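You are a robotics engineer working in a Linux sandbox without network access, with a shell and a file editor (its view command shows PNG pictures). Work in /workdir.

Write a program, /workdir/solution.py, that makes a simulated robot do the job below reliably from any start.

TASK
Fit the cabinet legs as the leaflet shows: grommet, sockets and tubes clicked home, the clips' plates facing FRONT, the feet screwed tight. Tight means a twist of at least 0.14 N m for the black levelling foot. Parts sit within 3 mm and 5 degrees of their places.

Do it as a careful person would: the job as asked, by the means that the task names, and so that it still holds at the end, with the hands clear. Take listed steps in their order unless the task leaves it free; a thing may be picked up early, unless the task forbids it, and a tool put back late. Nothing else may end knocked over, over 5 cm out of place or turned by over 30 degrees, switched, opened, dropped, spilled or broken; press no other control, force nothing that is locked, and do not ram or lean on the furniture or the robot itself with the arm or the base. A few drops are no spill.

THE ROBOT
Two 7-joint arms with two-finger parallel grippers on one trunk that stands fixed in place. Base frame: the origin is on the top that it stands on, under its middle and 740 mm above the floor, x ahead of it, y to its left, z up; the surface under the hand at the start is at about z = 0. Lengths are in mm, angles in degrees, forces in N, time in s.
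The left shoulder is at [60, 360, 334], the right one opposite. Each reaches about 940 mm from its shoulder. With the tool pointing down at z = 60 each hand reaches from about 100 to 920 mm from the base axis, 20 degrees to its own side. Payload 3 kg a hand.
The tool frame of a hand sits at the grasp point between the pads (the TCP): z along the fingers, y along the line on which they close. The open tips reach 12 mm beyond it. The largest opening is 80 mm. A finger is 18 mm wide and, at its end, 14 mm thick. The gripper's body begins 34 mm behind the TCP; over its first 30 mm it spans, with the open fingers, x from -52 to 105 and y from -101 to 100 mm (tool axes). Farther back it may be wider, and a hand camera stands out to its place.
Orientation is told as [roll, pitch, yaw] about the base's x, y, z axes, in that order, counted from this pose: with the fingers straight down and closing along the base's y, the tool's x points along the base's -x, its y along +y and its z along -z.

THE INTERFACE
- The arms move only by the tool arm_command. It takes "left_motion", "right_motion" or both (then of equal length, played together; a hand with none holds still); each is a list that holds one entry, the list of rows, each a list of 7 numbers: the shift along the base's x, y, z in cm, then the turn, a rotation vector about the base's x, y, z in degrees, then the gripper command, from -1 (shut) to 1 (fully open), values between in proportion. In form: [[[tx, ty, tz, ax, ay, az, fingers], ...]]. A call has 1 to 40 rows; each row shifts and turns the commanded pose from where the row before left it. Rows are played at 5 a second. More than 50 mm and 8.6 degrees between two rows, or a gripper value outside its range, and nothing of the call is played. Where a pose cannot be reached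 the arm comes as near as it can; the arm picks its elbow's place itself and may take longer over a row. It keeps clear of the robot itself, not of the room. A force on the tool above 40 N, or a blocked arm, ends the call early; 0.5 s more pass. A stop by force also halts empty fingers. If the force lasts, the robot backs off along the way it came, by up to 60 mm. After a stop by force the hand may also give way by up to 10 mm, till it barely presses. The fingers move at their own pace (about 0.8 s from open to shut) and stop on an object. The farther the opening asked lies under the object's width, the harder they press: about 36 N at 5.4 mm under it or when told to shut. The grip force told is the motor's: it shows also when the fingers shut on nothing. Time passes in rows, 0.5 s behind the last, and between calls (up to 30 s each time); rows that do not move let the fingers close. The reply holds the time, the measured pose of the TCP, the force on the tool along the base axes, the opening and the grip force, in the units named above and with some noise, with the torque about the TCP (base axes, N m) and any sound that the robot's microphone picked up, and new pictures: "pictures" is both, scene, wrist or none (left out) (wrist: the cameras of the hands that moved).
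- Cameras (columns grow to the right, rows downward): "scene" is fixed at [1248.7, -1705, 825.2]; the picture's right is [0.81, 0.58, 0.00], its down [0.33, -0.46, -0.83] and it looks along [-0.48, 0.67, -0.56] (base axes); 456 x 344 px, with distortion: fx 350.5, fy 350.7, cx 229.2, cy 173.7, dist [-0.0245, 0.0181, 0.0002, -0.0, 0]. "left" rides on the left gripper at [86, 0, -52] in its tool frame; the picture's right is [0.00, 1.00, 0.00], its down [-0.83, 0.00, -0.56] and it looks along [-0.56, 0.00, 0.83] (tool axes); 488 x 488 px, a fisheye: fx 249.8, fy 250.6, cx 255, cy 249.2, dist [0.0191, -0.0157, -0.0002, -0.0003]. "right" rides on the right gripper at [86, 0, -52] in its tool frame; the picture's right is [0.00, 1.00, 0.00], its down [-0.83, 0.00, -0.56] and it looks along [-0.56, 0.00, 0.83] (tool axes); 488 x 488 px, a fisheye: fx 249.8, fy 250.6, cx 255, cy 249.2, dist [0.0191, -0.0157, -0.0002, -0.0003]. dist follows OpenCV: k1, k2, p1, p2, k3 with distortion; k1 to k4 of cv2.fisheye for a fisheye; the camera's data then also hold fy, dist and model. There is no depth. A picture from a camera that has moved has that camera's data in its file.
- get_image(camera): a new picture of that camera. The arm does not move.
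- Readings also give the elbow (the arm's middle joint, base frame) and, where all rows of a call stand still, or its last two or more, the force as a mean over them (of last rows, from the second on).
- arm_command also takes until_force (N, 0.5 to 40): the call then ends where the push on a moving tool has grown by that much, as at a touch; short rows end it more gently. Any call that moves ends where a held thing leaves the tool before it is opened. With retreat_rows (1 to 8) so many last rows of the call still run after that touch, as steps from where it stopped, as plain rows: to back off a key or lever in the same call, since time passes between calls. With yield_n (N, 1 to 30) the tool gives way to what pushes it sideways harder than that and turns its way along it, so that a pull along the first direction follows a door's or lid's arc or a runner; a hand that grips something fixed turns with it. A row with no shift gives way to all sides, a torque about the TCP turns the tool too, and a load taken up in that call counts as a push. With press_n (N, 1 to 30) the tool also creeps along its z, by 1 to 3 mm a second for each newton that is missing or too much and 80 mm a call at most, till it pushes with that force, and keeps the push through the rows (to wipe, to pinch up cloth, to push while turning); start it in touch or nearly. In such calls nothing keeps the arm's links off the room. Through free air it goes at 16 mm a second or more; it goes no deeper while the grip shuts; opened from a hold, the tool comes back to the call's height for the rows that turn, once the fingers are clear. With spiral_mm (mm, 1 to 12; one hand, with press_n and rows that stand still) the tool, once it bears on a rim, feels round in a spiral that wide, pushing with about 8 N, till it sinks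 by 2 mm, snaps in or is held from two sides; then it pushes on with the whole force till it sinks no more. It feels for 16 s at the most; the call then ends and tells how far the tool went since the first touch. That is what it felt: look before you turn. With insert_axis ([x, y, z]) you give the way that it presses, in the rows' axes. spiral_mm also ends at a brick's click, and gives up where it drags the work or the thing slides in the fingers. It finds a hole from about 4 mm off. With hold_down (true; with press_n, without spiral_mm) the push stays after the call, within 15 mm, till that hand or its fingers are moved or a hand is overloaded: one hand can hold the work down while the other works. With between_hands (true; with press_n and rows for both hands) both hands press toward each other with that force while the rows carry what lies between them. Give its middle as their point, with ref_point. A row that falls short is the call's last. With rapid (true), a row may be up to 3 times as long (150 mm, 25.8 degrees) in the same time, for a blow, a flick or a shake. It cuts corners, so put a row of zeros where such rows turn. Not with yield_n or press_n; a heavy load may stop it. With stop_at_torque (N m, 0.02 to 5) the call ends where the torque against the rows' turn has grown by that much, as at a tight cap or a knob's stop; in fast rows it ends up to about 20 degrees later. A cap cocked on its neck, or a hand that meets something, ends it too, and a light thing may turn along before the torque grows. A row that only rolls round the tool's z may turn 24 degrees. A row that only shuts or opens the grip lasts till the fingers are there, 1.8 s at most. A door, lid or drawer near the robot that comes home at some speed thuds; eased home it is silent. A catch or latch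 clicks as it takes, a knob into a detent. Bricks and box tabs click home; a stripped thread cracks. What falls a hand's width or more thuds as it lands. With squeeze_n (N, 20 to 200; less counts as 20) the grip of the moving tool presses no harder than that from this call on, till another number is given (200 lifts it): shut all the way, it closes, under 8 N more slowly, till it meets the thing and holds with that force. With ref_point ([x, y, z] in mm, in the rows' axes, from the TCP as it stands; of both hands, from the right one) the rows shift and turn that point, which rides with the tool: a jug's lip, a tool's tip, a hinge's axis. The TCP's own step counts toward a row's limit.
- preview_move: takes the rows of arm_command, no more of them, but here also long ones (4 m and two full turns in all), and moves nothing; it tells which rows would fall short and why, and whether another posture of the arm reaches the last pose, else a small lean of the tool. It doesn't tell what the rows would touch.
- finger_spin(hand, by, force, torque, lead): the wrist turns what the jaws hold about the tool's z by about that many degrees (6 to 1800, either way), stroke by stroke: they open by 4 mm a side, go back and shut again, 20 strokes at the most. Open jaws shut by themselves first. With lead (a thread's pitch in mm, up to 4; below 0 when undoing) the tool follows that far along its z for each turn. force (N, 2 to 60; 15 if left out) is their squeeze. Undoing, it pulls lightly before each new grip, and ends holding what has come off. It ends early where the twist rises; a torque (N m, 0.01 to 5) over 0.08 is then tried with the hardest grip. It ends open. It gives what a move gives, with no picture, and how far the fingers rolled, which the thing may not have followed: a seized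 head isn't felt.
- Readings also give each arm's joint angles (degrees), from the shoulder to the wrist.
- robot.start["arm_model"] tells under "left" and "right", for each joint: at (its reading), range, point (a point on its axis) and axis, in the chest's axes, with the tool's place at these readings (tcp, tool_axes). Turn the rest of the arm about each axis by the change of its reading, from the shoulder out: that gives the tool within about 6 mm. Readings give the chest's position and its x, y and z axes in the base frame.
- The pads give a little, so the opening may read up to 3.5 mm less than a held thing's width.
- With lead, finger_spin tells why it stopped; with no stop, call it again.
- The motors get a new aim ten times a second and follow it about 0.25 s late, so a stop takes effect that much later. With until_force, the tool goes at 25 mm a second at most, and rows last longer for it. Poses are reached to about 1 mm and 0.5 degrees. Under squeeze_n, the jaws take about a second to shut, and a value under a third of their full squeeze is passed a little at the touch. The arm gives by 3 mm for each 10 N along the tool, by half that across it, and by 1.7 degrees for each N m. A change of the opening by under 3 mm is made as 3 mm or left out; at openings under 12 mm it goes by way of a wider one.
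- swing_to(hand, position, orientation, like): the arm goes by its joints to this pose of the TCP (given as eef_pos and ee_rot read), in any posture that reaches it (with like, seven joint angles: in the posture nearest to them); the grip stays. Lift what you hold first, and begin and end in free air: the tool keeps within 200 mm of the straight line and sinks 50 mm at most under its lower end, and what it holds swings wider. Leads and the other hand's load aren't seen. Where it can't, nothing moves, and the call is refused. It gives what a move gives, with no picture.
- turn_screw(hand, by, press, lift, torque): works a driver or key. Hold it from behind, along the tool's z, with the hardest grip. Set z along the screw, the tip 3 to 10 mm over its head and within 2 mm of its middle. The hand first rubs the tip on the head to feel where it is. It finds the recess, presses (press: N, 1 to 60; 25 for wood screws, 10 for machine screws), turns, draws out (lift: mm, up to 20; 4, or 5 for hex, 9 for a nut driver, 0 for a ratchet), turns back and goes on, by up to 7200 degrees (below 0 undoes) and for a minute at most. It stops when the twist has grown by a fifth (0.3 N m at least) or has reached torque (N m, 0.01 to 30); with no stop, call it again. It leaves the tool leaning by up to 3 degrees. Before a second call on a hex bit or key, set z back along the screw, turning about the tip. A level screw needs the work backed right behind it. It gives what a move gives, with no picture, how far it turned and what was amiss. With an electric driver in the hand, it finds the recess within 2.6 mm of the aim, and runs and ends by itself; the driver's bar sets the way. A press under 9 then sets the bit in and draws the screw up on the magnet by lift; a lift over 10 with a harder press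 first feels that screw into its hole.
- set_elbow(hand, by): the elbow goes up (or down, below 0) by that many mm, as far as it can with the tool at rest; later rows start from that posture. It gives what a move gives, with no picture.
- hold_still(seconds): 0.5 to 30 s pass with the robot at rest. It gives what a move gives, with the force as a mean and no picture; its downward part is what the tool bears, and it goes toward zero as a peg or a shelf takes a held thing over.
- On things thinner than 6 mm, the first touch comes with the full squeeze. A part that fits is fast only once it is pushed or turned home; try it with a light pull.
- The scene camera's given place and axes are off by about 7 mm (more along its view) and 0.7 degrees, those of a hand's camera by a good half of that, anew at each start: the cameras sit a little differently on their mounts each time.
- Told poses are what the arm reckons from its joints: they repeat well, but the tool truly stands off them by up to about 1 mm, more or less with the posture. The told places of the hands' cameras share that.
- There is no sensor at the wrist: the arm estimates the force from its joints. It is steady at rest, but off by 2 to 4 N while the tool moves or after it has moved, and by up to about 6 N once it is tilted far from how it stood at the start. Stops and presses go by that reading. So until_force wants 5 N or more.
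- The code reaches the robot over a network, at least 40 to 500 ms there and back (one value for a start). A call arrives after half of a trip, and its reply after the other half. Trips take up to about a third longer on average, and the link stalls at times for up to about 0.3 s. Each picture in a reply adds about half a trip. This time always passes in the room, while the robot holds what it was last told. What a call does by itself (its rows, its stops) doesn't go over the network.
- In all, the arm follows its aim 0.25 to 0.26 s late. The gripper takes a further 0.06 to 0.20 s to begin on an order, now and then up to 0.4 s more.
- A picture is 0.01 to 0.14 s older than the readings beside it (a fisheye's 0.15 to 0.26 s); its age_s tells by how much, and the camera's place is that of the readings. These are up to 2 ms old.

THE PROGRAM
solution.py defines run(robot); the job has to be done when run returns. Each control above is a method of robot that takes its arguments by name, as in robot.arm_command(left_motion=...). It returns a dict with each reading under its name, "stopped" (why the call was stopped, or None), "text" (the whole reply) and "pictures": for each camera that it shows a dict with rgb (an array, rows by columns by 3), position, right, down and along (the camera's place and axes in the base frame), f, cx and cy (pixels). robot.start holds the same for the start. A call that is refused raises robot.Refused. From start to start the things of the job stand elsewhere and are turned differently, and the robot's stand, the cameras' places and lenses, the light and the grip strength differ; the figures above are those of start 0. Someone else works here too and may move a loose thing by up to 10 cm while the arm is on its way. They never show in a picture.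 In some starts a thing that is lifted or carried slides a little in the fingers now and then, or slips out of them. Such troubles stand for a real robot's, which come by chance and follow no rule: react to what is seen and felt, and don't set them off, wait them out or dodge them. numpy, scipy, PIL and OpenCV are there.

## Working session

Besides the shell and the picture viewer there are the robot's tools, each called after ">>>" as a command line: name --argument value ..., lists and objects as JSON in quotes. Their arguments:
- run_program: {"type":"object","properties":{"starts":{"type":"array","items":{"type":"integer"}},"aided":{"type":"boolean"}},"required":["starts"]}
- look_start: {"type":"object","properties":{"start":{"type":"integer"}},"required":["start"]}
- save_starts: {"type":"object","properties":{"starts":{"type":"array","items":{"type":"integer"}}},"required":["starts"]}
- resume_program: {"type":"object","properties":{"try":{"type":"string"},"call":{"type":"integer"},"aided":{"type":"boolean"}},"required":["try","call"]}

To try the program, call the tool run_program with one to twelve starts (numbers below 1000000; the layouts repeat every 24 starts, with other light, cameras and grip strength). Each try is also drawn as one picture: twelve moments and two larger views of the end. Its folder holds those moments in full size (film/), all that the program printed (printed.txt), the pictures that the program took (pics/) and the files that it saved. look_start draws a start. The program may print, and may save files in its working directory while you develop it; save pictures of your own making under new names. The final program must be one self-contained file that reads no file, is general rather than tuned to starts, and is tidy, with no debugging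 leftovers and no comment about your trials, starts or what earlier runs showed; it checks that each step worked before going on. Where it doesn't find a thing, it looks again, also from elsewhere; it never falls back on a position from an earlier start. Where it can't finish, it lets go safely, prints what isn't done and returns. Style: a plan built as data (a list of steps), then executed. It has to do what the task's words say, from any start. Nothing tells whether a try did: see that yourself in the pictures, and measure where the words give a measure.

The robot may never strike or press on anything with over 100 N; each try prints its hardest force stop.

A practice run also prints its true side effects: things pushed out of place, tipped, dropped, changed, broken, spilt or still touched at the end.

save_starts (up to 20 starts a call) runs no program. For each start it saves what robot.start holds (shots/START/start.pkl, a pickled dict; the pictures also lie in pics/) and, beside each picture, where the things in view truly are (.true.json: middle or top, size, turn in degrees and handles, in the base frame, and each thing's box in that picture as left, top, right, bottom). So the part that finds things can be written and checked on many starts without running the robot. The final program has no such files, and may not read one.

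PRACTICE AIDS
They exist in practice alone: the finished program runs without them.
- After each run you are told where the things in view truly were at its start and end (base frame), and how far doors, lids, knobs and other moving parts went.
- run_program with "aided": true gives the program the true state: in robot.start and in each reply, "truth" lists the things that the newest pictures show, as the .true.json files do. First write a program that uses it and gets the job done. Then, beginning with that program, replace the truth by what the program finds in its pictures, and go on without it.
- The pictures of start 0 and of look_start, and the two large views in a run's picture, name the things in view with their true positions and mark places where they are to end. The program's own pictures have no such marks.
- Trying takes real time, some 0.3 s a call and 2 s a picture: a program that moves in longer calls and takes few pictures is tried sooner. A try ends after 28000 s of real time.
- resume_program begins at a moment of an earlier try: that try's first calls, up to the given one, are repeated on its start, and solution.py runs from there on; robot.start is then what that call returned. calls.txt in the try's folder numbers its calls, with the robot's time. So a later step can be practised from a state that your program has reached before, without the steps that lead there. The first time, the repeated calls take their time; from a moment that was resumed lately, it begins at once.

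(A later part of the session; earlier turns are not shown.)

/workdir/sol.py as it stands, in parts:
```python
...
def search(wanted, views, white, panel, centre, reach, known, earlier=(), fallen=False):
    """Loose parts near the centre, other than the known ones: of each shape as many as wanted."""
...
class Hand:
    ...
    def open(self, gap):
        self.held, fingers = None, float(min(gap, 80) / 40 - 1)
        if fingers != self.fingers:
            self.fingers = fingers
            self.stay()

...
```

```bash
cd /workdir; cat > t_entry.py <<'E'
import re,glob,sys,ast,collections,numpy as np
D=collections.defaultdict(list); S=collections.defaultdict(list)
num=lambda s:np.array(s.split(),float)
for f in sorted(sum([glob.glob(f'runs/{r}_start*/log.txt') for r in sys.argv[1:]],[])):
    L=open(f).read().split('\n'); shape=None
    for i,l in enumerate(L):
        if l.startswith('STEP'): w=l.split(); shape=w[2] if w[1] in('click_in','slip_on','start_thread') else None
        if l.startswith('   found'): S[l.split()[1]].append((float(re.search(r'sup ([\d.]+)',l).group(1)),'ERR' in l))
        if shape and l.startswith('REFIND') and L[i-1].startswith('HOLD'):
            seg=[]
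            for m in L[i+1:i+16]:
                if not m.startswith('  #') or 'pic' in m: break
                seg.append(m)
            k=[j for j,m in enumerate(seg) if 'until_force\': 6.0' in m]
            if not k: continue
            k=k[0]; P=[num(re.search(r'\[([-\d. ]+)\] \[',m).group(1)) for m in seg]
            press=[j for j,m in enumerate(seg) if "'press_n': 2" in m or "'press_n': 3" in m]
            tilt=None
            if press:
                T=[t for t in ast.literal_eval(seg[-1].split(' T ')[-1] or '[]') if t[0]==shape[:2]]; tilt=T and T[0][5]
            D[shape].append((P[k-1][2]-5-P[k][2],any('spiral' in m for m in seg),len(press),np.linalg.norm((P[press[-1]]-P[k-1])[:2]) if press else 0,tilt or 0))
for s,v in D.items():
    v=np.array(v,float); print(s,len(v),'depth',np.percentile(v[:,0],[0,2,10,50,90,100]).round(1),'spirals',int(v[:,1].sum()),'presses',np.bincount(v[:,2].astype(int)),'drift',np.percentile(v[:,3],[10,50,90,100]).round(1),'tilt',np.bincount(v[:,4].astype(int)))
for s,v in S.items():
    v=np.array(v,float); print(s,'true sup',np.percentile(v[v[:,1]>0,0],[0,1,5,50]).round(2),'false',v[v[:,1]==0,0])
E
python3 t_entry.py 017 018 019 021
```

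```text
grommet 24 depth [ 9.4  9.5  9.9 10.4 11.2 11.4] spirals 0 presses [ 1 23] drift [0.3 0.7 1.2 1.4] tilt [24]
socket 96 depth [-5.1  0.8  2.   4.2  5.3  6.1] spirals 41 presses [ 1 89  4  2] drift [0.4 0.8 1.6 2.8] tilt [52 34  8  2]
tube 86 depth [ 3.  16.1 22.1 22.9 23.6 24.8] spirals 2 presses [ 2 70 14] drift [0.4 0.9 1.9 2.7] tilt [81  5]
clip 36 depth [ 1.4  1.6 39.6 50.  51.8 52.7] spirals 2 presses [36] drift [0. 0. 0. 0.] tilt [36]
foot 72 depth [ 8.8  8.9  9.4 10.2 10.7 11.5] spirals 0 presses [72] drift [0. 0. 0. 0.] tilt [72]
foot true sup [0.59 0.61 0.66 0.77] false []
tube true sup [0.44 0.46 0.53 0.62] false []
grommet true sup [0.68 0.69 0.7  0.78] false []
clip true sup [0.6  0.6  0.62 0.72] false []
socket true sup [0.53 0.55 0.56 0.67] false []
```

```bash
cd /workdir; ls; cat exp.py; cat build.sh; wc -l src/*; cat src/g_job.py
```

```text
__pycache__
build.sh
cam.py
dev.py
exp.py
harness.py
lay.py
lg.sh
log.sh
mkstate.py
mont.py
off.py
ov.sh
pics
probe.py
resume.json
runs
sh.sh
shots
sol.py
sol_020.py
solution.py
src
src_015
src_018
src_020
start0
t_c2.py
t_cal.py
t_clip.py
t_clip2.py
t_col.py
t_cv.py
t_d2.py
t_d3.py
t_dims.py
t_e.py
t_edge.py
t_entry.py
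t_g.py
t_h.py
t_hold.py
t_mz.py
t_plan.py
t_prof.py
t_prof2.py
t_search.py
t_tight.py
truth.py
v
_todo=_todo[:11]
#!/bin/bash
cd /workdir; cat src/[a-y]_*.py > sol.py
if [ "$1" = dev ]; then cat sol.py src/z_dev.py > solution.py; fi
if [ "$1" = final ]; then cp sol.py solution.py; fi
python3 -c "import sol"
   14 src/a_head.py
  229 src/b_shapes.py
  146 src/c_view.py
  217 src/d_bench.py
  250 src/e_arm.py
  164 src/f_scene.py
  574 src/g_job.py
    6 src/z_dev.py
 1600 total


# ---------------------------------------------------------------------------- taking parts

@dataclass
class Grasp:
    """A way to take a thing, and the tilt in which it is then set down (None: it goes to its place)."""
    hand: Hand
    thing: Thing
    stance: np.ndarray
    width: float
    merit: float = 0.0
    opening: float = 80.0
    release: float | None = None

    @property
    def held(self):
        return Thing(self.thing.shape, inverse(tool_pose(self.stance)) @ self.thing.pose)


class Handling(Scene):
    """Gets parts into a hand, the right way up."""

    def refind(self, thing, views, reach, freedom, also=()):
        """Fits a thing anew in the views, within reach of where it was."""
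        others = [other for other in self.things if other.shape is not thing.shape or not overlap(other, thing)]
        others += also
        return refine(best_offset(thing, views, square_grid(reach, 1.0), others), views, freedom, others)

    def lose(self, thing):
        self.loose.remove(thing)
        raise Lost(f"a {thing.shape.name} is not where it was", thing.shape, thing.middle)

    def inspect(self, thing):
        """Looks closely at a thing that does not stand: at both its ends and from its sides."""
        hand, heading = self.nearest_hand(thing.middle), bearing(thing.pose[:3, 2])
        outward = turn(heading)[:, 0] * (thing.shape.height / 2 + 10)
        for distance, pitch, aside in ((120, -20, 0), (150, -30, 30), (150, -30, -30)):
            views = self.views_from(hand, [
                viewpoint(thing.middle + end * outward, distance + 40 * (end == 0),
                          hand.nearest_yaw(thing.middle, heading + yaw + aside), pitch)
                for end, yaw in ((-1, 0), (0, 90), (1, 180), (0, 270))])
            if len(views) < 2:
                continue
            seen = self.refind(thing, views, 14, (3, 3, 3, 8, 8, 8))
            seen = self.refind(seen, views, 2, (3, 3, 3, 8, 8, 8))
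            if seen.support < SEEN:
                self.lose(thing)
            evidence = open_end_evidence(seen, views, self.things) if thing.shape is TUBE else 1.0
            thing.pose = rested(seen if evidence >= 0 else flipped(seen), self.panel).pose
            if abs(evidence) > 0.25:
                return

    def measure_hold(self, hand, view):
        """Fits the part in the fingers anew, in case it sits off or has slid."""
        expected, axes = hand.carried(), view.tool[:3, :3]
        spin = 3 if expected.shape is CLIP else 0
        seen = refine(expected, [view], (2, 0.5, 0.4, 0.1, 0.15, spin), axes=axes, windows=(6, 4, 3, 2, 2, 1.5))
        shifts = square_grid(12, 1.0)[:, (0, 2, 1)] @ axes.T
        starts = [best_offset(Thing(expected.shape, view.tool @ pose(rotation=turn(0, lean)) @ hand.held.pose),
                              [view], shifts) for lean in range(-24, 25, 4)]
        slid = max((refine(start, [view], (3, 0.5, 3, 0.1, 4, spin), axes=axes)
                    for start in sorted(starts, key=lambda start: -start.support)[:4] + [seen]),
                   key=lambda thing: thing.support)
        if slid.support > seen.support + 0.08:
            seen = slid
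        if seen.support > 0.25:
            hand.held = Thing(seen.shape, inverse(view.tool) @ seen.pose, seen.support)

    def grasps(self, hand, thing):
        """All the ways in which a hand might close on a thing."""
        tilt, grips = tilt_of(thing.pose), FITS[thing.shape].grips
        centre, width = apply(thing.pose, grips[0][0] * UP), grips[0][1]
        if thing.shape is CLIP:
            heading = bearing(thing.pose[:3, 0])
            for yaw in (0, 180, -20, 20, 160, 200):
                yield Grasp(hand, thing, stance_at(centre, heading + yaw), width, -abs(wrap(2 * yaw)) / 20)
            for yaw in (-90, 90):
                yield Grasp(hand, thing, stance_at(centre + 6.1 * thing.pose[:3, 0], heading + yaw), 57.7, -1)
        elif tilt < 10:
            for yaw in hand.yaws(centre):
                yield Grasp(hand, thing, stance_at(centre, yaw), width)
        else:
            yaws = bearing(thing.pose[:3, 2]) + np.arange(0, 360, 180 if tilt < 170 else 30)
            for (grip, width), yaw, pitch in itertools.product(grips, yaws, range(-30, 61, 5)):
                centre = apply(thing.pose, min(grip, thing.shape.height - 6) * UP)
                centre[2] = max(centre[2] + 1, ground(self.panel, centre) + 18)
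                yield Grasp(hand, thing, stance_at(centre, yaw, pitch), width)

    def placings(self, hand, held, place):
        """The stances in which a hand has a part, held like this, home in a place."""
        target = seated(hand.panel, held.shape, place).pose
        if held.shape is CLIP:
            target = target @ pose(rotation=turn(PLATE_LEAD))
        stance = hand.equivalent(stance_of(target @ inverse(held.pose), 0))
        spins = (0,) if held.shape is CLIP else hand.yaws(target[:3, 3]) - stance[3]
        stances = [stance_of(target @ pose(rotation=turn(spin)) @ inverse(held.pose), stance[3] + spin)
                   for spin in spins]
        return [stance for stance in stances if hand.strain(stance) < np.inf]

    def way_on(self, grasp, place):
        """The trouble of going on from a grasp, and the tilt in which to set the part down, if at all."""
        held, tilt = grasp.held, tilt_of(grasp.thing.pose)
        lean, fit = abs(lean_of(held.pose)), FITS[held.shape]
        high = inverse(held.pose)[2, 3] > fit.grips[0][0] - 10
        if high and lean < (18 if held.shape is FOOT else 10):
            stances = self.placings(grasp.hand, held, place)
            if stances:
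                return min(map(grasp.hand.strain, stances)) + lean / 2, None
        ways = [(np.inf, None)]
        for release in fit.releases:
            stance = resting_stance(held, (0, 0, 0), 0, release)
            clearance = apply(tool_pose(stance), BODY_POINTS)[:, 2].min()
            if release < tilt + 10 and abs(stance[4]) < 79 and clearance > -12:
                stays_fallen = release > max(0, tilt - 20)
                ways.append((15 + 10 * (tilt > 10) + release / 5 + 15 * stays_fallen
                             + max(0, 10 - clearance) / 2 + abs(stance[4]) / 20, release))
        return min(ways, key=lambda way: way[0])

    def best_grasp(self, things, place):
        """The grasp with the most room and the least trouble."""
        options = []
        for thing, hand in itertools.product(things, self.hands):
            obstacles, skin = self.obstacles(but=thing), thing.skin
            across = abs(apply(inverse(self.panel), thing.middle)[1])
            for grasp in self.grasps(hand, thing):
                grasp.stance = hand.equivalent(grasp.stance)
                strain = hand.strain(grasp.stance)
                if strain == np.inf or self.room(grasp.stance, grasp.width + 4, skin) < 1:
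                    continue
                strain += 25 * (hand.strain(raised(grasp.stance, 110)) == np.inf)
                trouble, grasp.release = self.way_on(grasp, place)
                if trouble < np.inf:
                    room, grasp.opening = max((min(self.column_room(grasp.stance, gap, obstacles), cap), gap)
                                              for gap, cap in ((min(80, grasp.width + 22), 16), (grasp.width + 10, 7)))
                    grasp.merit += (room - 8 * max(0, 5 - room) - strain - trouble
                                    - across / 60 - 2 * (hand is not self.busy))
                    options.append(grasp)
        if not options:
            raise Setback(f"no {things[0].shape.name} is within reach")
        return max(options, key=lambda grasp: grasp.merit)

    def pick(self, grasp):
        """Looks at the thing once more from just above it, closes on it and checks the grip."""
        hand, thing, planned = grasp.hand, grasp.thing, grasp.held.pose
        turning = 5 if thing.shape is CLIP or tilt_of(thing.pose) > 10 else 0
        self.travel(hand, raised(grasp.stance, thing.skin[:, 2].max() + 36 - grasp.stance[2]))
        hand.open(grasp.opening)
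        views = [hand.look()]
        seen = self.refind(thing, views, 6, (3, 3, 0.2, 0, 0, turning))
        if seen.support < SEEN:
            self.lose(thing)
        thing.pose = seen.pose
        if thing.shape is TUBE and not turning and open_end_evidence(thing, views, self.things) < -0.3:
            thing.pose = flipped(thing).pose
            raise Setback("a tube is the other way round")
        stance = stance_of(thing.pose @ inverse(planned), grasp.stance[3])
        hand.glide(raised(stance, hand.stance[2] - stance[2] - 8))
        if hand.feel_down(stance) and hand.stance[2] > stance[2] + 3:
            self.lose(thing)
        hand.shut()
        if abs(hand.gap - grasp.width) > 3.5:
            self.lose(thing)
        self.loose.remove(thing)
        hold = inverse(hand.tool) @ thing.pose
        hold[1, 3] = planned[1, 3]
        hand.held = Thing(thing.shape, hold)
        hand.glide(raised(hand.stance, 14), 6)

    def ease_of_righting(self, thing, obstacles):
        """How well a thing that lies like this can be taken by its top, to be stood up."""
        top = apply(thing.pose, FITS[thing.shape].grips[0][0] * UP)
        stance = stance_at(top, bearing(thing.pose[:3, 2]), 0.45 * tilt_of(thing.pose))
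        strain = min(hand.strain(hand.equivalent(stance)) for hand in self.hands)
        return min(self.column_room(stance, 60, obstacles), 15) - 2 * min(strain, 20)

    def best_spot(self, hand, tilt):
        """A free spot of the panel for the part in the hand, and the stance in which it rests there."""
        obstacles, options = self.obstacles(), []
        for x, y in itertools.product((-20, 20, 60, 100), (-80, -40, 0, 40, 80)):
            spot = apply(hand.panel, (x, y, 0))
            for yaw in hand.yaws(spot):
                stance = resting_stance(hand.held, spot, yaw, tilt)
                if hand.strain(stance) < np.inf:
                    thing = hand.carried(stance)
                    room = min(self.column_room(stance, 80, obstacles), -thing.depth(obstacles).max() - 15, 25)
                    merit = room - 8 * max(0, 5 - room) - 2 * hand.strain(stance) - np.hypot(x - 20, y) / 30
                    options.append((merit + (self.ease_of_righting(thing, obstacles) if tilt else 0), spot, stance))
        if not options:
            raise Setback(f"there is nowhere to set the {hand.held.shape.name} down")
        return max(options, key=lambda option: option[0])[1:]

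    def set_down(self, hand, tilt):
        """Puts the part in the hand down at this tilt, where both hands can take it."""
        spot, stance = self.best_spot(hand, tilt)
        self.travel(hand, raised(stance, 30))
        self.measure_hold(hand, hand.look())
        stance = resting_stance(hand.held, spot, stance[3], tilt)
        lowest = raised(stance, max(-4, 2 - self.room(stance, 80, np.empty((0, 3)))))
        hand.glide(raised(lowest, 16))
        hand.feel_down(lowest, 5)
        thing = rested(hand.carried(), self.panel)
        hand.open(hand.gap + 20)
        hand.glide(raised(hand.stance, thing.skin[:, 2].max() + 30 - hand.stance[2]), 12)
        if tilt in thing.shape.usual_tilts:
            self.loose.append(thing)
        else:
            self.seek(thing.shape, thing.middle)

    def put_aside(self, hand):
        """Sets the part in the hand down in whichever way takes the least pitch."""
        lean = abs(lean_of(hand.held.pose))
        self.set_down(hand, min(FITS[hand.held.shape].releases, key=lambda tilt: abs(lean - tilt)))

    def fetch(self, shape, place):
        """Gets a part of this shape, upright, into a hand that can take it to the place."""
        hand = self.busy
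        for _ in range(6):
            if hand.held:
                return hand
            if not any(thing.shape is shape for thing in self.loose):
                self.seek(shape)
            things = [thing for thing in self.loose if thing.shape is shape]
            if not things:
                raise Setback(f"no {shape.name} is to be seen")
            grasp = self.best_grasp(things, place)
            if tilt_of(grasp.thing.pose) > 10:
                self.inspect(grasp.thing)
                grasp = self.best_grasp([grasp.thing], place)
            hand = grasp.hand
            self.pick(grasp)
            if grasp.release is not None:
                self.set_down(hand, grasp.release)
        raise Setback(f"no {shape.name} comes to hand")


# ---------------------------------------------------------------------------- fitting parts

# A leg turns in its hole once the twist on its foot is more than friction holds. Pressing the foot
# down raises that twist, and a clip's plate is set this far ahead, to be drawn square at the last.
PLATE_LEAD = 3.0
FRONT = ("left front", "right front")


class Job(Handling):
    """The steps of the plan. Each may be called again after a setback."""

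    def __init__(self, robot):
        super().__init__(robot)
        self.thread_start, self.turned, self.press = {}, {}, 25.0

    def find_panel(self):
        for hand in self.hands:
            self.locate_panel(hand)

    def find_parts(self):
        for side in ("left", "right"):
            self.survey(apply(self.panel, AREAS[side]))
        for shape in STOCK:
            self.seek(shape)

    def click_in(self, shape, place):
        hand = self.fetch(shape, place)
        self.enter(hand, place)
        for force in (22, 27, 30):
            if not hand.clicked:
                hand.stay(12, press_n=force)
        hand.ease()
        if not hand.clicked:
            raise Setback(f"the {shape.name} does not click")
        self.let_go(hand, shape, place)

    def slip_on(self, shape, place):
        if (shape, place) not in self.fitted:
            hand = self.fetch(shape, place)
            self.enter(hand, place)
            self.let_go(hand, shape, place)

    def face_front(self, shape, place):
        """Turns the leg by its topmost part till the clip's plate faces the front; says whether it had to."""
        clip = self.fitted[shape, place]
        hand = self.nearest_hand(clip.middle)
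        top, facing, slack = (FOOT, 0, 2.5) if (FOOT, place) in self.fitted else (TUBE, PLATE_LEAD, 0.8)
        height, width = FITS[top].grips[0]
        grip = apply(seated(hand.panel, top, place).pose, height * UP)
        for turns in range(4):
            stance = stance_at(grip, hand.nearest_yaw(grip, 180 + bearing(clip.pose[:3, 0])))
            self.travel(hand, raised(stance, 40))
            hand.open(width + 20)
            if abs(self.plate_facing(hand, place, reach=30) - facing) < slack:
                return turns > 0
            hand.glide(stance, 10)
            hand.shut()
            self.turn_leg(hand, place, facing)
            hand.open(width + 20)
        raise Setback("the clip's plate does not stay facing the front")

    def start_thread(self, shape, place):
        hand = self.fetch(shape, place)
        self.enter(hand, place)
        start = hand.carried().pose[:3, 3]
        expected = seated(hand.panel, shape, place).pose[2, 3] + THREAD_PITCH * THREAD_TURN / 360
        if abs(start[2] - expected) > 4:
            raise Setback("the foot does not meet its thread")
        self.thread_start[place], self.turned[place] = np.array([*start[:2], expected]), 0.0
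        self.fitted[shape, place] = Thing(shape, pose(self.thread_start[place]))
        hand.open(66)

    def run_down(self, shape, place):
        """Screws the foot nearly home under a light press, and looks that it has gone down."""
        hand = self.busy
        while self.turned[place] < THREAD_TURN - 75:
            stroke = min(205, THREAD_TURN - 70 - self.turned[place])
            self.regrip(hand, place, hand.easy_yaw(self.thread_start[place]) + stroke / 2)
            self.screw(hand, place, stroke, 7)
        hand.open(66)
        hand.glide(raised(hand.stance, 25))
        foot = self.fitted[shape, place]
        behind = (self.sight_in_place(foot, [hand.look()]).pose - foot.pose)[2, 3]
        if behind > 4:
            self.turned[place] -= min(self.turned[place], (behind - 1.5) / THREAD_PITCH * 360)
            raise Setback("the foot has not followed its thread")

    def tighten(self, shape, place):
        hand = self.busy
        if (CLIP, place) in self.fitted:
            self.tighten_by_eye(hand, place)
        else:
            self.tighten_by_feel(hand, place)
        self.let_go(hand, shape, place)

    def check_plates(self):
        """The clips sit loosely: looks at them in turn, till both face the front with no touch between."""
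        for count, place in enumerate(FRONT * 4):
            if not self.face_front(CLIP, place) and count:
                return
        raise Setback("the clips' plates do not stay facing the front")

    def clear_hands(self):
        for hand in sorted(self.hands, key=lambda hand: hand is not self.busy):
            self.park(hand)

    def enter(self, hand, place):
        """Lines the part in the hand up with its place by eye, and starts it there."""
        shape, obstacles = hand.held.shape, self.obstacles()
        fit = FITS[shape]
        over, stances = fit.entry - fit.seat, self.placings(hand, hand.held, place)
        if not stances:
            raise Setback(f"the {shape.name} cannot be brought to its place as it is held")
        stance = min(stances, key=lambda s: hand.strain(s) + abs(s[3] - hand.stance[3]) / 90
                     - min(10, self.room(raised(s, over), hand.gap, obstacles)))
        target = hand.carried(stance).pose
        self.travel(hand, raised(stance, over + 50))
        view = hand.look()
        self.measure_hold(hand, view)
        base = seated(hand.panel, fit.base, place) if fit.base else hole_at(hand.panel, place)
        wobble = 1.5 if fit.base is TUBE else 0
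        seen = self.refind(base, [view], 3, (2, 2, 0.2, wobble, wobble, 0), [hand.carried()])
        if seen.support > 0.3:
            target = shifted(target, apply(seen.pose - base.pose, base.shape.height * UP) * (1, 1, 0))
        home = stance_of(target @ inverse(hand.held.pose), stance[3])
        if shape is not CLIP:
            home = stance_of(target @ pose(rotation=turn(stance[3] - home[3])) @ inverse(hand.held.pose), stance[3])
        hand.glide(raised(home, over + 8), 15)
        hand.glide(raised(home, over + 5))
        hand.clicked = False
        lowest = raised(home, -1)
        lowest[2] = max(lowest[2], PANEL_TOP + fit.entry - 30.5)
        for radius in (3, 5, None):
            if not hand.feel_down(lowest) or hand.stance[2] < home[2] + over - 4:
                return
            if radius:
                hand.stay(2, press_n=9, spiral_mm=radius, insert_axis=[0, 0, -1])
                if hand.clicked:
                    return
                hand.ease()
        raise Setback(f"the {shape.name} does not go in")

    def sight_in_place(self, thing, views, turns=(0,)):
        """Fits a part that is in or on its place, however high it sits there."""
        others = [other for other in self.things if other.shape is not thing.shape or not overlap(other, thing)]
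        offsets = (square_grid(2, 1.0)[:, None] + np.arange(-2, 22)[:, None] * UP).reshape(-1, 3)
        rough = max((best_offset(Thing(thing.shape, thing.pose @ pose(rotation=turn(yaw))), views, offsets, others)
                     for yaw in turns), key=lambda rough: rough.support)
        return refine(rough, views, (1.5, 1.5, 3, 1, 1, 5 * (thing.shape is CLIP)), others)

    def look_round_place(self, hand, shape, place):
        home = seated(hand.panel, shape, place)
        views = self.views_around(hand, home.middle, 180)
        return self.sight_in_place(home, views, range(0, 360, 8) if shape is CLIP else (0,))

    def let_go(self, hand, shape, place):
        """Leaves the part in its place, and looks that it sits there."""
        def is_home(seen):
            return seen.support > SEEN and apart(seen.middle, home.middle) < 4 and seen.middle[2] < home.middle[2] + 2.5

        hand.open(hand.gap + 14)
        home = self.fitted[shape, place] = seated(hand.panel, shape, place)
        top = max(home.skin[:, 2].max(), PANEL_TOP + FITS[shape].entry)
        hand.glide(raised(hand.stance, top + 40 - hand.stance[2]), 12)
        if not is_home(self.sight_in_place(home, [hand.look()], range(-12, 13, 4) if shape is CLIP else (0,))):
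            seen = self.look_round_place(hand, shape, place)
            if not is_home(seen):
                if shape is FOOT:
                    raise Setback("the foot is not home")
                del self.fitted[shape, place]
                raise Lost(f"the {shape.name} does not sit in its place", shape, home.middle)
            if shape is CLIP:
                home.pose = seen.pose

    def plate_facing(self, hand, place, reach=0):
        """How far the clip's plate is turned from the front, as the hand's camera sees it."""
        clip, views = self.fitted[CLIP, place], [hand.look()]
        if reach:
            seen = self.sight_in_place(clip, views, range(-reach, reach + 1, 3))
        else:
            seen = refine(clip, views, (1.5, 1.5, 1, 0, 0, 5), self.things, windows=(6, 4, 3, 2, 2, 1.5))
        if seen.support < 0.3:
            raise Setback("the clip's plate is not to be seen")
        clip.pose = seen.pose
        return wrap(bearing(seen.pose[:3, 0]) - bearing(hand.panel[:3, 0]))

    def turn_leg(self, hand, place, facing):
        """Turns the leg that the hand grips, without pressing, till its clip's plate faces this way."""
        for _ in range(5):
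            error = facing - self.plate_facing(hand, place, reach=9)
            by = hand.nearest_yaw(hand.stance[:3], hand.stance[3], error) - hand.stance[3]
            if abs(by) < 0.5:
                return
            clip = self.fitted[CLIP, place]
            clip.pose = clip.pose @ pose(rotation=turn(hand.roll(by)))

    def regrip(self, hand, place, yaw):
        """Opens on the foot, turns back to a yaw and takes the foot again."""
        grip, width = FITS[FOOT].grips[0]
        stance = stance_at(self.fitted[FOOT, place].pose[:3, 3] + (grip - 1) * UP, yaw)
        hand.open(width + 12)
        if abs(hand.stance[4]) > 3 or hand.stance[2] > stance[2] + 10:
            hand.glide(stance_at(stance[:3] + (hand.stance[2] - stance[2]) * UP, hand.stance[3]))
        hand.roll(yaw - hand.stance[3])
        hand.glide(stance, 12)
        hand.shut()
        if abs(hand.gap - width) > 3.5:
            raise Setback("the fingers do not close on the foot")

    def screw(self, hand, place, by, press):
        """Turns the foot clockwise under a press; gives how far it went."""
        went = -hand.roll(-by, press_n=press)
        self.turned[place] += went
        sunk = min(self.turned[place], THREAD_TURN) / 360 * THREAD_PITCH
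        self.fitted[FOOT, place].pose = pose(self.thread_start[place] - sunk * UP)
        return went

    def tighten_by_feel(self, hand, place):
        """Screws on till the twist, taken as a mean over some steps, has risen well past the mark."""
        twists = []
        for _ in range(3):
            self.regrip(hand, place, hand.easy_yaw(self.thread_start[place]) + 100)
            hand.stay(4, press_n=self.press)
            for _ in range(28):
                self.screw(hand, place, 7, self.press)
                twists.append((self.turned[place], hand.twist))
                free = [twist for turned, twist in twists if turned < THREAD_TURN - 10] or [0.0]
                loaded = [twist for turned, twist in twists if turned > THREAD_TURN + 4][-12:]
                if len(loaded) >= 8 and np.mean(loaded) - np.mean(free) > 1.25 * TIGHT:
                    hand.ease()
                    return
                if len(loaded) == 12:
                    self.press = 30.0
            hand.ease()
        raise Setback("the foot does not come tight")

    def tighten_by_eye(self, hand, place):
        """Screws on in small steps, under the same press, till the leg begins to turn along."""
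        centre = self.thread_start[place]
        self.regrip(hand, place, hand.nearest_yaw(centre, 180, 70))
        hand.stay(4, press_n=self.press)
        if self.turned[place] < THREAD_TURN - 2:
            self.screw(hand, place, THREAD_TURN + 1 - self.turned[place], self.press)
        first = facing = self.plate_facing(hand, place, reach=45)
        while True:
            if hand.stance[3] < hand.nearest_yaw(centre, 180, -70):
                raise Setback("the foot is not tight yet")
            went = self.screw(hand, place, 2 if self.turned[place] < THREAD_TURN + 18 else 4, self.press)
            before, facing = facing, self.plate_facing(hand, place)
            if before - facing > max(0.9, went / 2) and first - facing > 1.5:
                break
        hand.ease()

    def recover(self, setback, shape=None, place=None):
        """Backs off after a setback, and finds out how things stand."""
        hand = self.busy
        if not hand.held:
            hand.open(max(hand.gap + 14, 66))
        hand.glide(raised(hand.stance, 30), 6)
        if isinstance(setback, OutOfReach):
            self.untwist(hand)
        if hand.held:
            self.put_aside(hand)
            return
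        if (shape, place) in self.fitted or shape is None:
            return
        where = setback.where if isinstance(setback, Lost) else hand.stance[:3]
        if self.missing()[shape] and apart(where, hole_at(self.panel, place).middle) < 25:
            seen = self.look_round_place(hand, shape, place)
            if seen.support > 0.45 and shape is CLIP and seen.middle[2] < seated(self.panel, CLIP, place).middle[2] + 8:
                self.fitted[shape, place] = seen
                return
            if seen.support > 0.45:
                self.loose.append(seen)
                return
        self.survey(np.array([*where[:2], PANEL_TOP]), 150, 240, fallen=True)
        for missing in STOCK:
            self.seek(missing)

    def give_up(self):
        """Puts down what a hand still holds, and takes the hands away."""
        hand = self.busy
        with contextlib.suppress(Setback):
            if hand.held:
                hand.glide(raised(hand.stance, 30), 6)
                self.put_aside(hand)
        with contextlib.suppress(Setback):
            hand.open(80)
            hand.glide(raised(hand.stance, 40), 10)
            self.clear_hands()


# ---------------------------------------------------------------------------- the plan

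ATTEMPTS = 7
PLAN = [
    (Job.find_panel,),
    (Job.find_parts,),
    (Job.click_in, GROMMET, "middle"),
    *[(Job.click_in, SOCKET, place) for place in ("left front", "left rear", "right front", "right rear")],
    *[(Job.click_in, TUBE, place) for place in ("right rear", "right front", "left front", "left rear")],
    *[(action, CLIP, place) for place in FRONT for action in (Job.slip_on, Job.face_front)],
    *[(action, FOOT, place) for place in ("right rear", "left rear", "right front", "left front")
      for action in (Job.start_thread, Job.run_down, Job.tighten)],
    (Job.check_plates,),
    (Job.clear_hands,),
]


def describe(step):
    action, *arguments = step
    return ", ".join([action.__name__.replace("_", " "), *(getattr(item, "name", item) for item in arguments)])


def carry_out(job, step):
    """Tries a step, putting things right between the attempts; says whether it worked."""
    action, *arguments = step
    setback = None
    for _ in range(ATTEMPTS):
        try:
            if setback:
                job.recover(setback, *arguments)
            action(job, *arguments)
            return True
        except Setback as trouble:
            print(f"{describe(step)}: {trouble}")
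            setback = trouble
    return False


def run(robot):
    job = Job(robot)
    for index, step in enumerate(PLAN):
        if not carry_out(job, step):
            job.give_up()
            print("Not done:", "; ".join(map(describe, PLAN[index:])))
            return
    print("All four legs are fitted.")
```

```bash
cd /workdir; cat src/a_head.py src/e_arm.py src/f_scene.py
```

```text
"""Fits the cabinet legs as the leaflet shows: grommet, sockets, tubes, clips, feet.

Lengths are in mm, angles in degrees. A pose is a 4 x 4 matrix in the base frame. A part's own
frame has its origin in the middle of its lower end and z up its axis, as it stands when fitted.
"""
import contextlib
import itertools
from dataclasses import dataclass

import cv2
import numpy as np
from scipy.optimize import least_squares
from scipy.spatial.transform import Rotation


# ---------------------------------------------------------------------------- the arms
# A stance of a hand is (x, y, z, yaw, pitch, roll); its yaw counts on past a half turn.

class Setback(Exception):
    """Something went wrong that another attempt may put right."""


class Lost(Setback):
    """A part is not where it was taken to be."""

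    def __init__(self, message, shape, where):
        super().__init__(message)
        self.shape, self.where = shape, where


class OutOfReach(Setback):
    """A hand did not get to where it was sent."""


def stance_at(position, yaw=0.0, pitch=0.0, roll=0.0):
    return np.array([*position, yaw, pitch, roll], float)


def tool_pose(stance):
    return pose(stance[:3], turn(*stance[3:]) @ FINGERS_DOWN)


def stance_of(tool, near_yaw):
    roll, pitch, yaw = Rotation.from_matrix(tool[:3, :3] @ FINGERS_DOWN).as_euler("xyz", degrees=True)
    return stance_at(tool[:3, 3], near_yaw + wrap(yaw - near_yaw), pitch, roll)


def raised(stance, by):
    return stance + stance_at(by * UP)


def levelled(stance):
    return stance_at(stance[:3], stance[3])


def stances_along(corners):
    """Stances close together on the straight ways from corner to corner."""
    for start, end in zip(corners, corners[1:]):
        way = end - start
        yield from np.linspace(start, end, 2 + int(max(np.linalg.norm(way[:3]) / 20, np.abs(way[3:]).max() / 10)))


BODY_BOXES = [((-52, -101, -64), (105, 101, -34)), ((-60, -105, -130), (115, 105, -64)),
              ((-70, -70, -280), (70, 70, -130))]
BODY_POINTS = np.vstack([box_edges(low, high, 12.0)[0] for low, high in BODY_BOXES[:2]])


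class Hand:
    """One arm with its gripper and its camera."""

    UPPER_ARM, FOREARM, WRIST_OFFSET, WRIST_TO_TCP = 326.6, 392.8, 88.0, 207.0

    def __init__(self, robot, side):
        self.robot, self.side, self.outward = robot, side, 1 if side == "left" else -1
        model = robot.start["arm_model"][side]
        self.shoulder = np.add(robot.start["chest position"], model["point"][0])
        self.roll_range = model["range"][6]
        self.mount, self.panel, self.white = np.eye(4), None, None
        self.fingers, self.held, self.held_gap, self.clicked = 1.0, None, 0.0, False
        self.unreached = []
        self.note(robot.start)

    def note(self, reply):
        def reading(name):
            return reply[f"{self.side}_{name}"]

        roll, pitch, yaw = reading("ee_rot")
        position, self.joints = reading("eef_pos"), reading("joint angles")
        by_joints = bearing(position - self.shoulder) + self.outward * self.joints[6]
        self.stance = stance_at(position, by_joints + wrap(yaw - by_joints), pitch, roll)
        self.gap, self.twist = reading("finger_gap"), reading("moment")[2]
        self.stopped = reply["stopped"]
        self.clicked |= "snap" in reply["text"] or "click" in reply["text"]

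    @property
    def tool(self):
        return tool_pose(self.stance)

    def posture(self, stance):
        """Roughly the joint angles for a stance with the elbow up, and how far out the wrist is."""
        def corner(a, b, opposite):
            return np.degrees(np.arccos(np.clip((a * a + b * b - opposite ** 2) / (2 * a * b), -1, 1)))

        tool = tool_pose(stance)
        axis = tool[:3, 2]
        span = hub = tool[:3, 3] - self.WRIST_TO_TCP * axis - self.shoulder
        for _ in range(4):
            length, rise = np.linalg.norm(span), np.degrees(np.arcsin(unit(span)[2]))
            forearm, hinge, _ = turn(bearing(span), corner(length, self.FOREARM, self.UPPER_ARM) + 12.1 - rise).T
            offset = unit(forearm - axis * (forearm @ axis) + np.cross(axis, hinge))
            span = hub - self.WRIST_OFFSET * offset
        roughly = bearing(span) - stance[3]
        roll = roughly + wrap(bearing(offset @ tool[:3, :2] * (-1, 1)) - roughly)
        return [-self.outward * bearing(span), 75.4 - rise - corner(length, self.UPPER_ARM, self.FOREARM), 0.0,
                206.8 - corner(self.UPPER_ARM, self.FOREARM, length), 0.0,
                bearing((forearm @ axis, forearm @ offset)), -self.outward * roll], length

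    def strain(self, stance):
        """How awkward a stance is for the arm: near 0 if easy, infinite if out of its range."""
        joints, length = self.posture(stance)
        roll_room = min(joints[6] - self.roll_range[0], self.roll_range[1] - joints[6])
        across = (-self.outward * apply(tool_pose(stance), [(0, 0, 0), (0, 0, -self.WRIST_TO_TCP)])[:, 1]).max()
        if not 228 < length < 697 or roll_room < 20 or joints[5] < -10 or across > 310:
            return np.inf
        misses = sum(np.abs(stance - other)[[0, 1, 3]].max() < 20 for other in self.unreached)
        return (max(0, length - 650, 270 - length) / 15 + max(0, 100 - roll_room) / 40
                + max(0, 15 - joints[5]) / 8 + max(0, across - 200) / 30 + 10 * misses)

    def cramped(self, stance):
        """Whether the wrist is nearly straight or near the shoulder, so that the arm would wind about."""
        joints, length = self.posture(stance)
        return joints[5] < 20 or length < 245

    @property
    def twisted(self):
        """Whether the arm has wandered from its posture with the elbow up."""
        wander = max(abs(self.joints[2]), abs(self.joints[4]) - 20)
        return wander > (70 if self.held else 38) and np.abs(self.stance[4:]).max() < 25

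    def straighten(self):
        """Takes the posture with the elbow up again. It needs free air all round."""
        joints = [float(angle) for angle in self.posture(self.stance)[0]]
        x, y, z, yaw, pitch, roll = map(float, self.stance)
        try:
            self.note(self.robot.swing_to(hand=self.side, position=[x, y, z],
                                          orientation=[roll, pitch, wrap(yaw)], like=joints))
        except self.robot.Refused:
            self.note(self.robot.set_elbow(hand=self.side, by=100))

    def easy_yaw(self, point):
        """The yaw in the middle of the wrist's range, for a hand over the point."""
        return bearing(point - self.shoulder) + self.outward * np.mean(self.roll_range)

    def yaws(self, point):
        """Yaws all through the wrist's range, for a hand over the point."""
        return self.easy_yaw(point) + np.arange(-135, 136, 15)

    def nearest_yaw(self, point, yaw, further=0.0):
        """Of the yaws that a hand over the point can take, the nearest to one, or to further on from it."""
        easy = self.easy_yaw(point)
        return easy + np.clip(wrap(yaw - easy) + further, -130, 130)

    def equivalent(self, stance):
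        """The same pose of the tool, with its yaw counted within the wrist's range."""
        return stance_of(tool_pose(stance), self.easy_yaw(stance[:3]))

    def play(self, steps, **options):
        """Plays rows given as a shift in mm and a rotation vector."""
        rows = [[*map(float, np.divide(step, (10, 10, 10, 1, 1, 1))), self.fingers] for step in steps]
        try:
            self.note(self.robot.arm_command(**{f"{self.side}_motion": [rows]}, **options))
        except self.robot.Refused as refusal:
            raise Setback(f"the {self.side} arm refused a move: {refusal}") from refusal
        if self.held and self.gap < self.held_gap - 6:
            self.held, shape = None, self.held.shape
            raise Lost(f"a {shape.name} slipped out of the fingers", shape, self.stance[:3])

    def steps_to(self, stance, fractions):
        poses = [tool_pose(self.stance + (stance - self.stance) * f) for f in (0, *fractions)]
        return [[*(b - a)[:3, 3], *Rotation.from_matrix(b[:3, :3] @ a[:3, :3].T).as_rotvec(degrees=True)]
                for a, b in zip(poses, poses[1:])]

    def reach(self, stance, pace):
        """Goes straight towards a stance, easing in and out; says whether it got there."""
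        for _ in range(3):
            way = stance - self.stance
            count = int(np.ceil(max(np.linalg.norm(way[:3]) / pace, np.abs(way[3:]).sum() / 8, 0.1)))
            speeds = np.array([0.4] + [1.0] * count + [0.5, 0.2, 0.0])
            steps = self.steps_to(stance, np.cumsum(speeds) / speeds.sum())
            self.play(steps[:40])
            if self.stopped:
                raise Setback(f"the {self.side} hand was stopped: {self.stopped}")
            miss = np.abs(self.steps_to(stance, [1.0])[0])
            if miss[:3].max() < 1.5 and miss[3:].max() < 1.0:
                return True
        return False

    def glide(self, stance, pace=32.0):
        """Goes straight to a stance, or else comes back."""
        origin = self.stance
        if not self.reach(stance, pace):
            self.unreached.append(stance)
            self.reach(origin, pace)
            raise OutOfReach(f"the {self.side} hand does not get to where it should")

    def feel_down(self, stance, force=6.0):
        """Goes slowly to a stance; says whether a touch stopped it."""
        count = int(np.clip(np.linalg.norm((stance - self.stance)[:3]) / 4 + 1, 2, 39))
        self.play(self.steps_to(stance, [*np.arange(1, count + 1) / count, 1.0]), until_force=force)
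        return bool(self.stopped)

    def roll(self, by, **options):
        """Turns about the tool's axis, anticlockwise as seen from above; gives how far it went."""
        count, before = int(abs(by) // 20) + 1, self.stance[3]
        self.play([(0, 0, 0, *(-self.tool[:3, 2] * by / count))] * count, **options)
        if self.stopped:
            raise Setback(f"the {self.side} hand was stopped: {self.stopped}")
        return self.stance[3] - before

    def stay(self, rows=2, **options):
        self.play(np.zeros((rows, 6)), **options)

    def open(self, gap):
        self.held, fingers = None, float(min(gap, 80) / 40 - 1)
        if fingers != self.fingers:
            self.fingers = fingers
            self.stay()

    def shut(self):
        self.fingers = -1.0
        self.stay(3)
        self.held_gap = self.gap

    def ease(self):
        """Takes the push off after pressing."""
        self.play([(0, 0, 1.5, 0, 0, 0)] * 3, until_force=6)

    def look(self):
        picture = self.robot.get_image(camera=self.side)["pictures"][self.side]
        return View(picture, self.tool, self.gap, self.mount)

    def carried(self, stance=None):
        """The part in the hand, in the base frame."""
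        return Thing(self.held.shape, tool_pose(self.stance if stance is None else stance) @ self.held.pose)


def lean_of(hold):
    """By how much a hand has to pitch for the part that it holds to stand upright."""
    return bearing((-hold[2, 2], hold[0, 2]))


def resting_stance(held, spot, yaw, tilt):
    """The stance in which a held part rests on a spot, at this tilt."""
    lean = lean_of(held.pose)
    stance = stance_at((0, 0, 0), yaw, lean - np.sign(lean) * tilt)
    placed = Thing(held.shape, tool_pose(stance) @ held.pose)
    return stance + stance_at(np.subtract(spot, (*placed.middle[:2], placed.skin[:, 2].min())))


def viewpoint(point, distance, yaw, pitch):
    """The stance that has the point well within the camera's view, above the fingers."""
    rotation = turn(yaw, pitch) @ FINGERS_DOWN
    return stance_at(point - rotation @ (distance * np.array([-0.24, 0, 0.97]) + (86, 0, -52)), yaw, pitch)


# ---------------------------------------------------------------------------- what is where

STOCK = {GROMMET: 1, SOCKET: 4, TUBE: 4, CLIP: 2, FOOT: 4}
WORK_AREA = np.array([480.0, 0.0, PANEL_TOP])
AREAS = {"right": (40, -370, 0), "left": (40, 370, 0), "panel": (20, 0, 0)}


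def fixtures():
    """Points on what stays put, in the panel's frame: its edges, its corner blocks, the leaflet."""
    half = np.array([*PANEL_HALF, 0])
    edges = box_edges(-half - (0, 0, 10), half, 6.0)[0]
    blocks = [box_edges(corner - (22, 22, 10), corner + (22, 22, 0), 6.0)[0]
              for corner in (half - (12, 12, 0)) * [(1, 1, 1), (1, -1, 1), (-1, 1, 1), (-1, -1, 1)]]
    leaflet = [(-245 - 0.58 * z, y, z - PANEL_TOP) for y in range(-280, 281, 20) for z in range(0, 281, 20)]
    return np.vstack([edges, *blocks, leaflet])


class Scene:
    """The panel and the parts as last seen, and the hands' ways among them."""

    FIXTURES = fixtures()

    def __init__(self, robot):
        self.hands = [Hand(robot, "right"), Hand(robot, "left")]
        self.panel = pose(WORK_AREA)
        self.loose, self.fitted = [], {}
        self.busy = None

    @property
    def things(self):
        return self.loose + list(self.fitted.values())

    def missing(self):
        counted = self.things + [hand.held for hand in self.hands if hand.held]
        return {shape: count - sum(thing.shape is shape for thing in counted) for shape, count in STOCK.items()}

    def obstacles(self, but=None):
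        return np.vstack([apply(self.panel, self.FIXTURES)] + [t.skin for t in self.things if t is not but])

    def room(self, stance, gap, obstacles, carried=None):
        """The least distance from the hand, and what it carries, to the obstacles."""
        tool = tool_pose(stance)
        near = obstacles[np.linalg.norm(obstacles - apply(tool, (0, 0, -100)), axis=1) < 250]
        local, body = apply(inverse(tool), near), apply(tool, BODY_POINTS)
        depths = [box_depth(local, low, high) for low, high in finger_boxes(gap) + BODY_BOXES]
        depths.append(ground(self.panel, body) - body[:, 2])
        if carried:
            depths.append(carried.depth(near))
        return -np.concatenate(depths).max()

    def column_room(self, stance, gap, obstacles):
        """The least room on the straight way down to a stance."""
        return min(self.room(raised(stance, by), gap, obstacles) for by in (0, 25, 60, 110))

    def travel(self, hand, goal):
        """Takes a hand up as far as it takes to clear everything, across, and down to the goal."""
        def clear(stance):
            carried = hand.held and hand.carried(stance)
            low = carried.skin[:, 2].min() if carried else stance[2] - 15
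            return low > PANEL_TOP + 15 and self.room(stance, hand.gap, obstacles, carried) > 14

        self.take_turn(hand)
        if hand.twisted:
            self.untwist(hand)
        obstacles, ends = self.obstacles(), [hand.stance, goal]
        if abs(goal[3] - hand.stance[3]) > 30 and any(map(hand.cramped, stances_along(ends))):
            ends[1:1] = map(levelled, ends[:])
        for height in range(50, 400, 12):
            corners = [raised(stance, max(0, height - stance[2])) for stance in ends]
            if all(map(clear, stances_along(corners))):
                break
        for corner, pace in zip(corners, (20, 32, 32, 32)):
            if np.abs(corner - hand.stance).max() > 1.5:
                hand.glide(corner, pace)
        if hand.twisted:
            self.untwist(hand)
            hand.glide(raised(corners[-1], max(0, min(40, hand.stance[2] - corners[-1][2]))))
        if np.abs(goal - hand.stance).max() > 1.5:
            hand.glide(goal, 15)

    def untwist(self, hand):
        """Takes a hand up into free air, and its arm back to the posture with the elbow up."""
        hand.glide(raised(hand.stance, 40), 20)
        hand.glide(raised(levelled(hand.stance), max(0, 220 + 70 * bool(hand.held) - hand.stance[2])))
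        hand.straighten()

    def take_turn(self, hand):
        """Gets the other hand out of this one's way."""
        if self.busy is not hand:
            for other in self.hands:
                if other is not hand:
                    self.park(other)
            self.busy = hand

    def park(self, hand):
        self.busy = hand
        rest = stance_at((400, hand.outward * 560, 320), hand.outward * 45)
        if np.abs(rest - hand.stance).max() > 10:
            self.travel(hand, rest)

    def views_from(self, hand, stances):
        """Pictures from those of the stances that the hand can take, each raised till it is clear."""
        views = []
        stances = sorted(stances, key=lambda stance: stance[3])
        if stances and abs(stances[0][3] - hand.stance[3]) > abs(stances[-1][3] - hand.stance[3]):
            stances.reverse()
        for stance in stances:
            while stance[4] < 0 and hand.cramped(stance):
                stance = stance + stance_at((0, 0, 0), pitch=5)
            while self.room(stance, 80, self.obstacles()) < 20:
                stance = raised(stance, 15)
            if hand.strain(stance) < 10:
                self.travel(hand, stance)
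                hand.open(80)
                views.append(hand.look())
        return views

    def views_around(self, hand, point, distance, twist=0):
        yaws = hand.easy_yaw(point) + np.array([-120, -40, 40, 120]) + twist
        return self.views_from(hand, [viewpoint(point, distance, yaw, -10) for yaw in yaws])

    def nearest_hand(self, point):
        return min(self.hands, key=lambda hand: apart(hand.shoulder, point))

    def locate_panel(self, hand):
        """Finds the panel with this hand's camera, and that camera's true seat by the panel's holes."""
        for aside, distance in ((0, 380), (-80, 420), (80, 420), (0, 470)):
            views = self.views_from(hand, [viewpoint(self.panel[:3, 3] + (0, aside, 0), distance, 0, 10)])
            panel = find_panel(views[0]) if views else None
            if panel is None:
                continue
            side = hand.outward
            views += self.views_from(hand, [
                viewpoint(apply(panel, (0, side * y, 0)), distance, side * yaw, 0)
                for y, distance, yaw in ((120, 170, 20), (110, 150, -30), (150, 140, -80),
                                         (-90, 190, -110), (110, 160, -175))])
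            mount, panel, unexplained = calibrate(views, panel)
            if unexplained < 0.7:
                hand.mount, hand.panel, self.panel = mount, panel, panel
                hand.white = panel_colour(views[0], panel)
                return
        raise Setback("the panel is not to be seen")

    def survey(self, centre, reach=220, distance=290, twist=0, fallen=False):
        """Looks at an area from four sides, and takes the loose parts there as they are now."""
        hand = self.nearest_hand(centre)
        views = self.views_around(hand, centre, distance, twist)
        if len(views) > 1:
            earlier = [thing for thing in self.loose if np.abs(thing.middle - centre)[:2].max() < reach - 15]
            self.loose = [thing for thing in self.loose if thing not in earlier]
            self.loose += search(self.missing(), views, hand.white, hand.panel, centre, reach,
                                 self.things, earlier, fallen)

    def seek(self, shape, near=None):
        """Looks for a missing part: round the given point first, then everywhere, ever more closely."""
        looks = [] if near is None else [((near[0], near[1], PANEL_TOP), 150, 240, 0)]
        looks += [(apply(self.panel, area), 220, 290, 20) for area in AREAS.values()]
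        looks += [(apply(self.panel, (x, y, 0)), 140, 220, -20)
                  for y in (400, -400, 130, -130, 600, -600) for x in (-90, 130)]
        for centre, reach, distance, twist in looks:
            if self.missing()[shape] > 0:
                self.survey(np.array(centre), reach, distance, twist, fallen=True)
```

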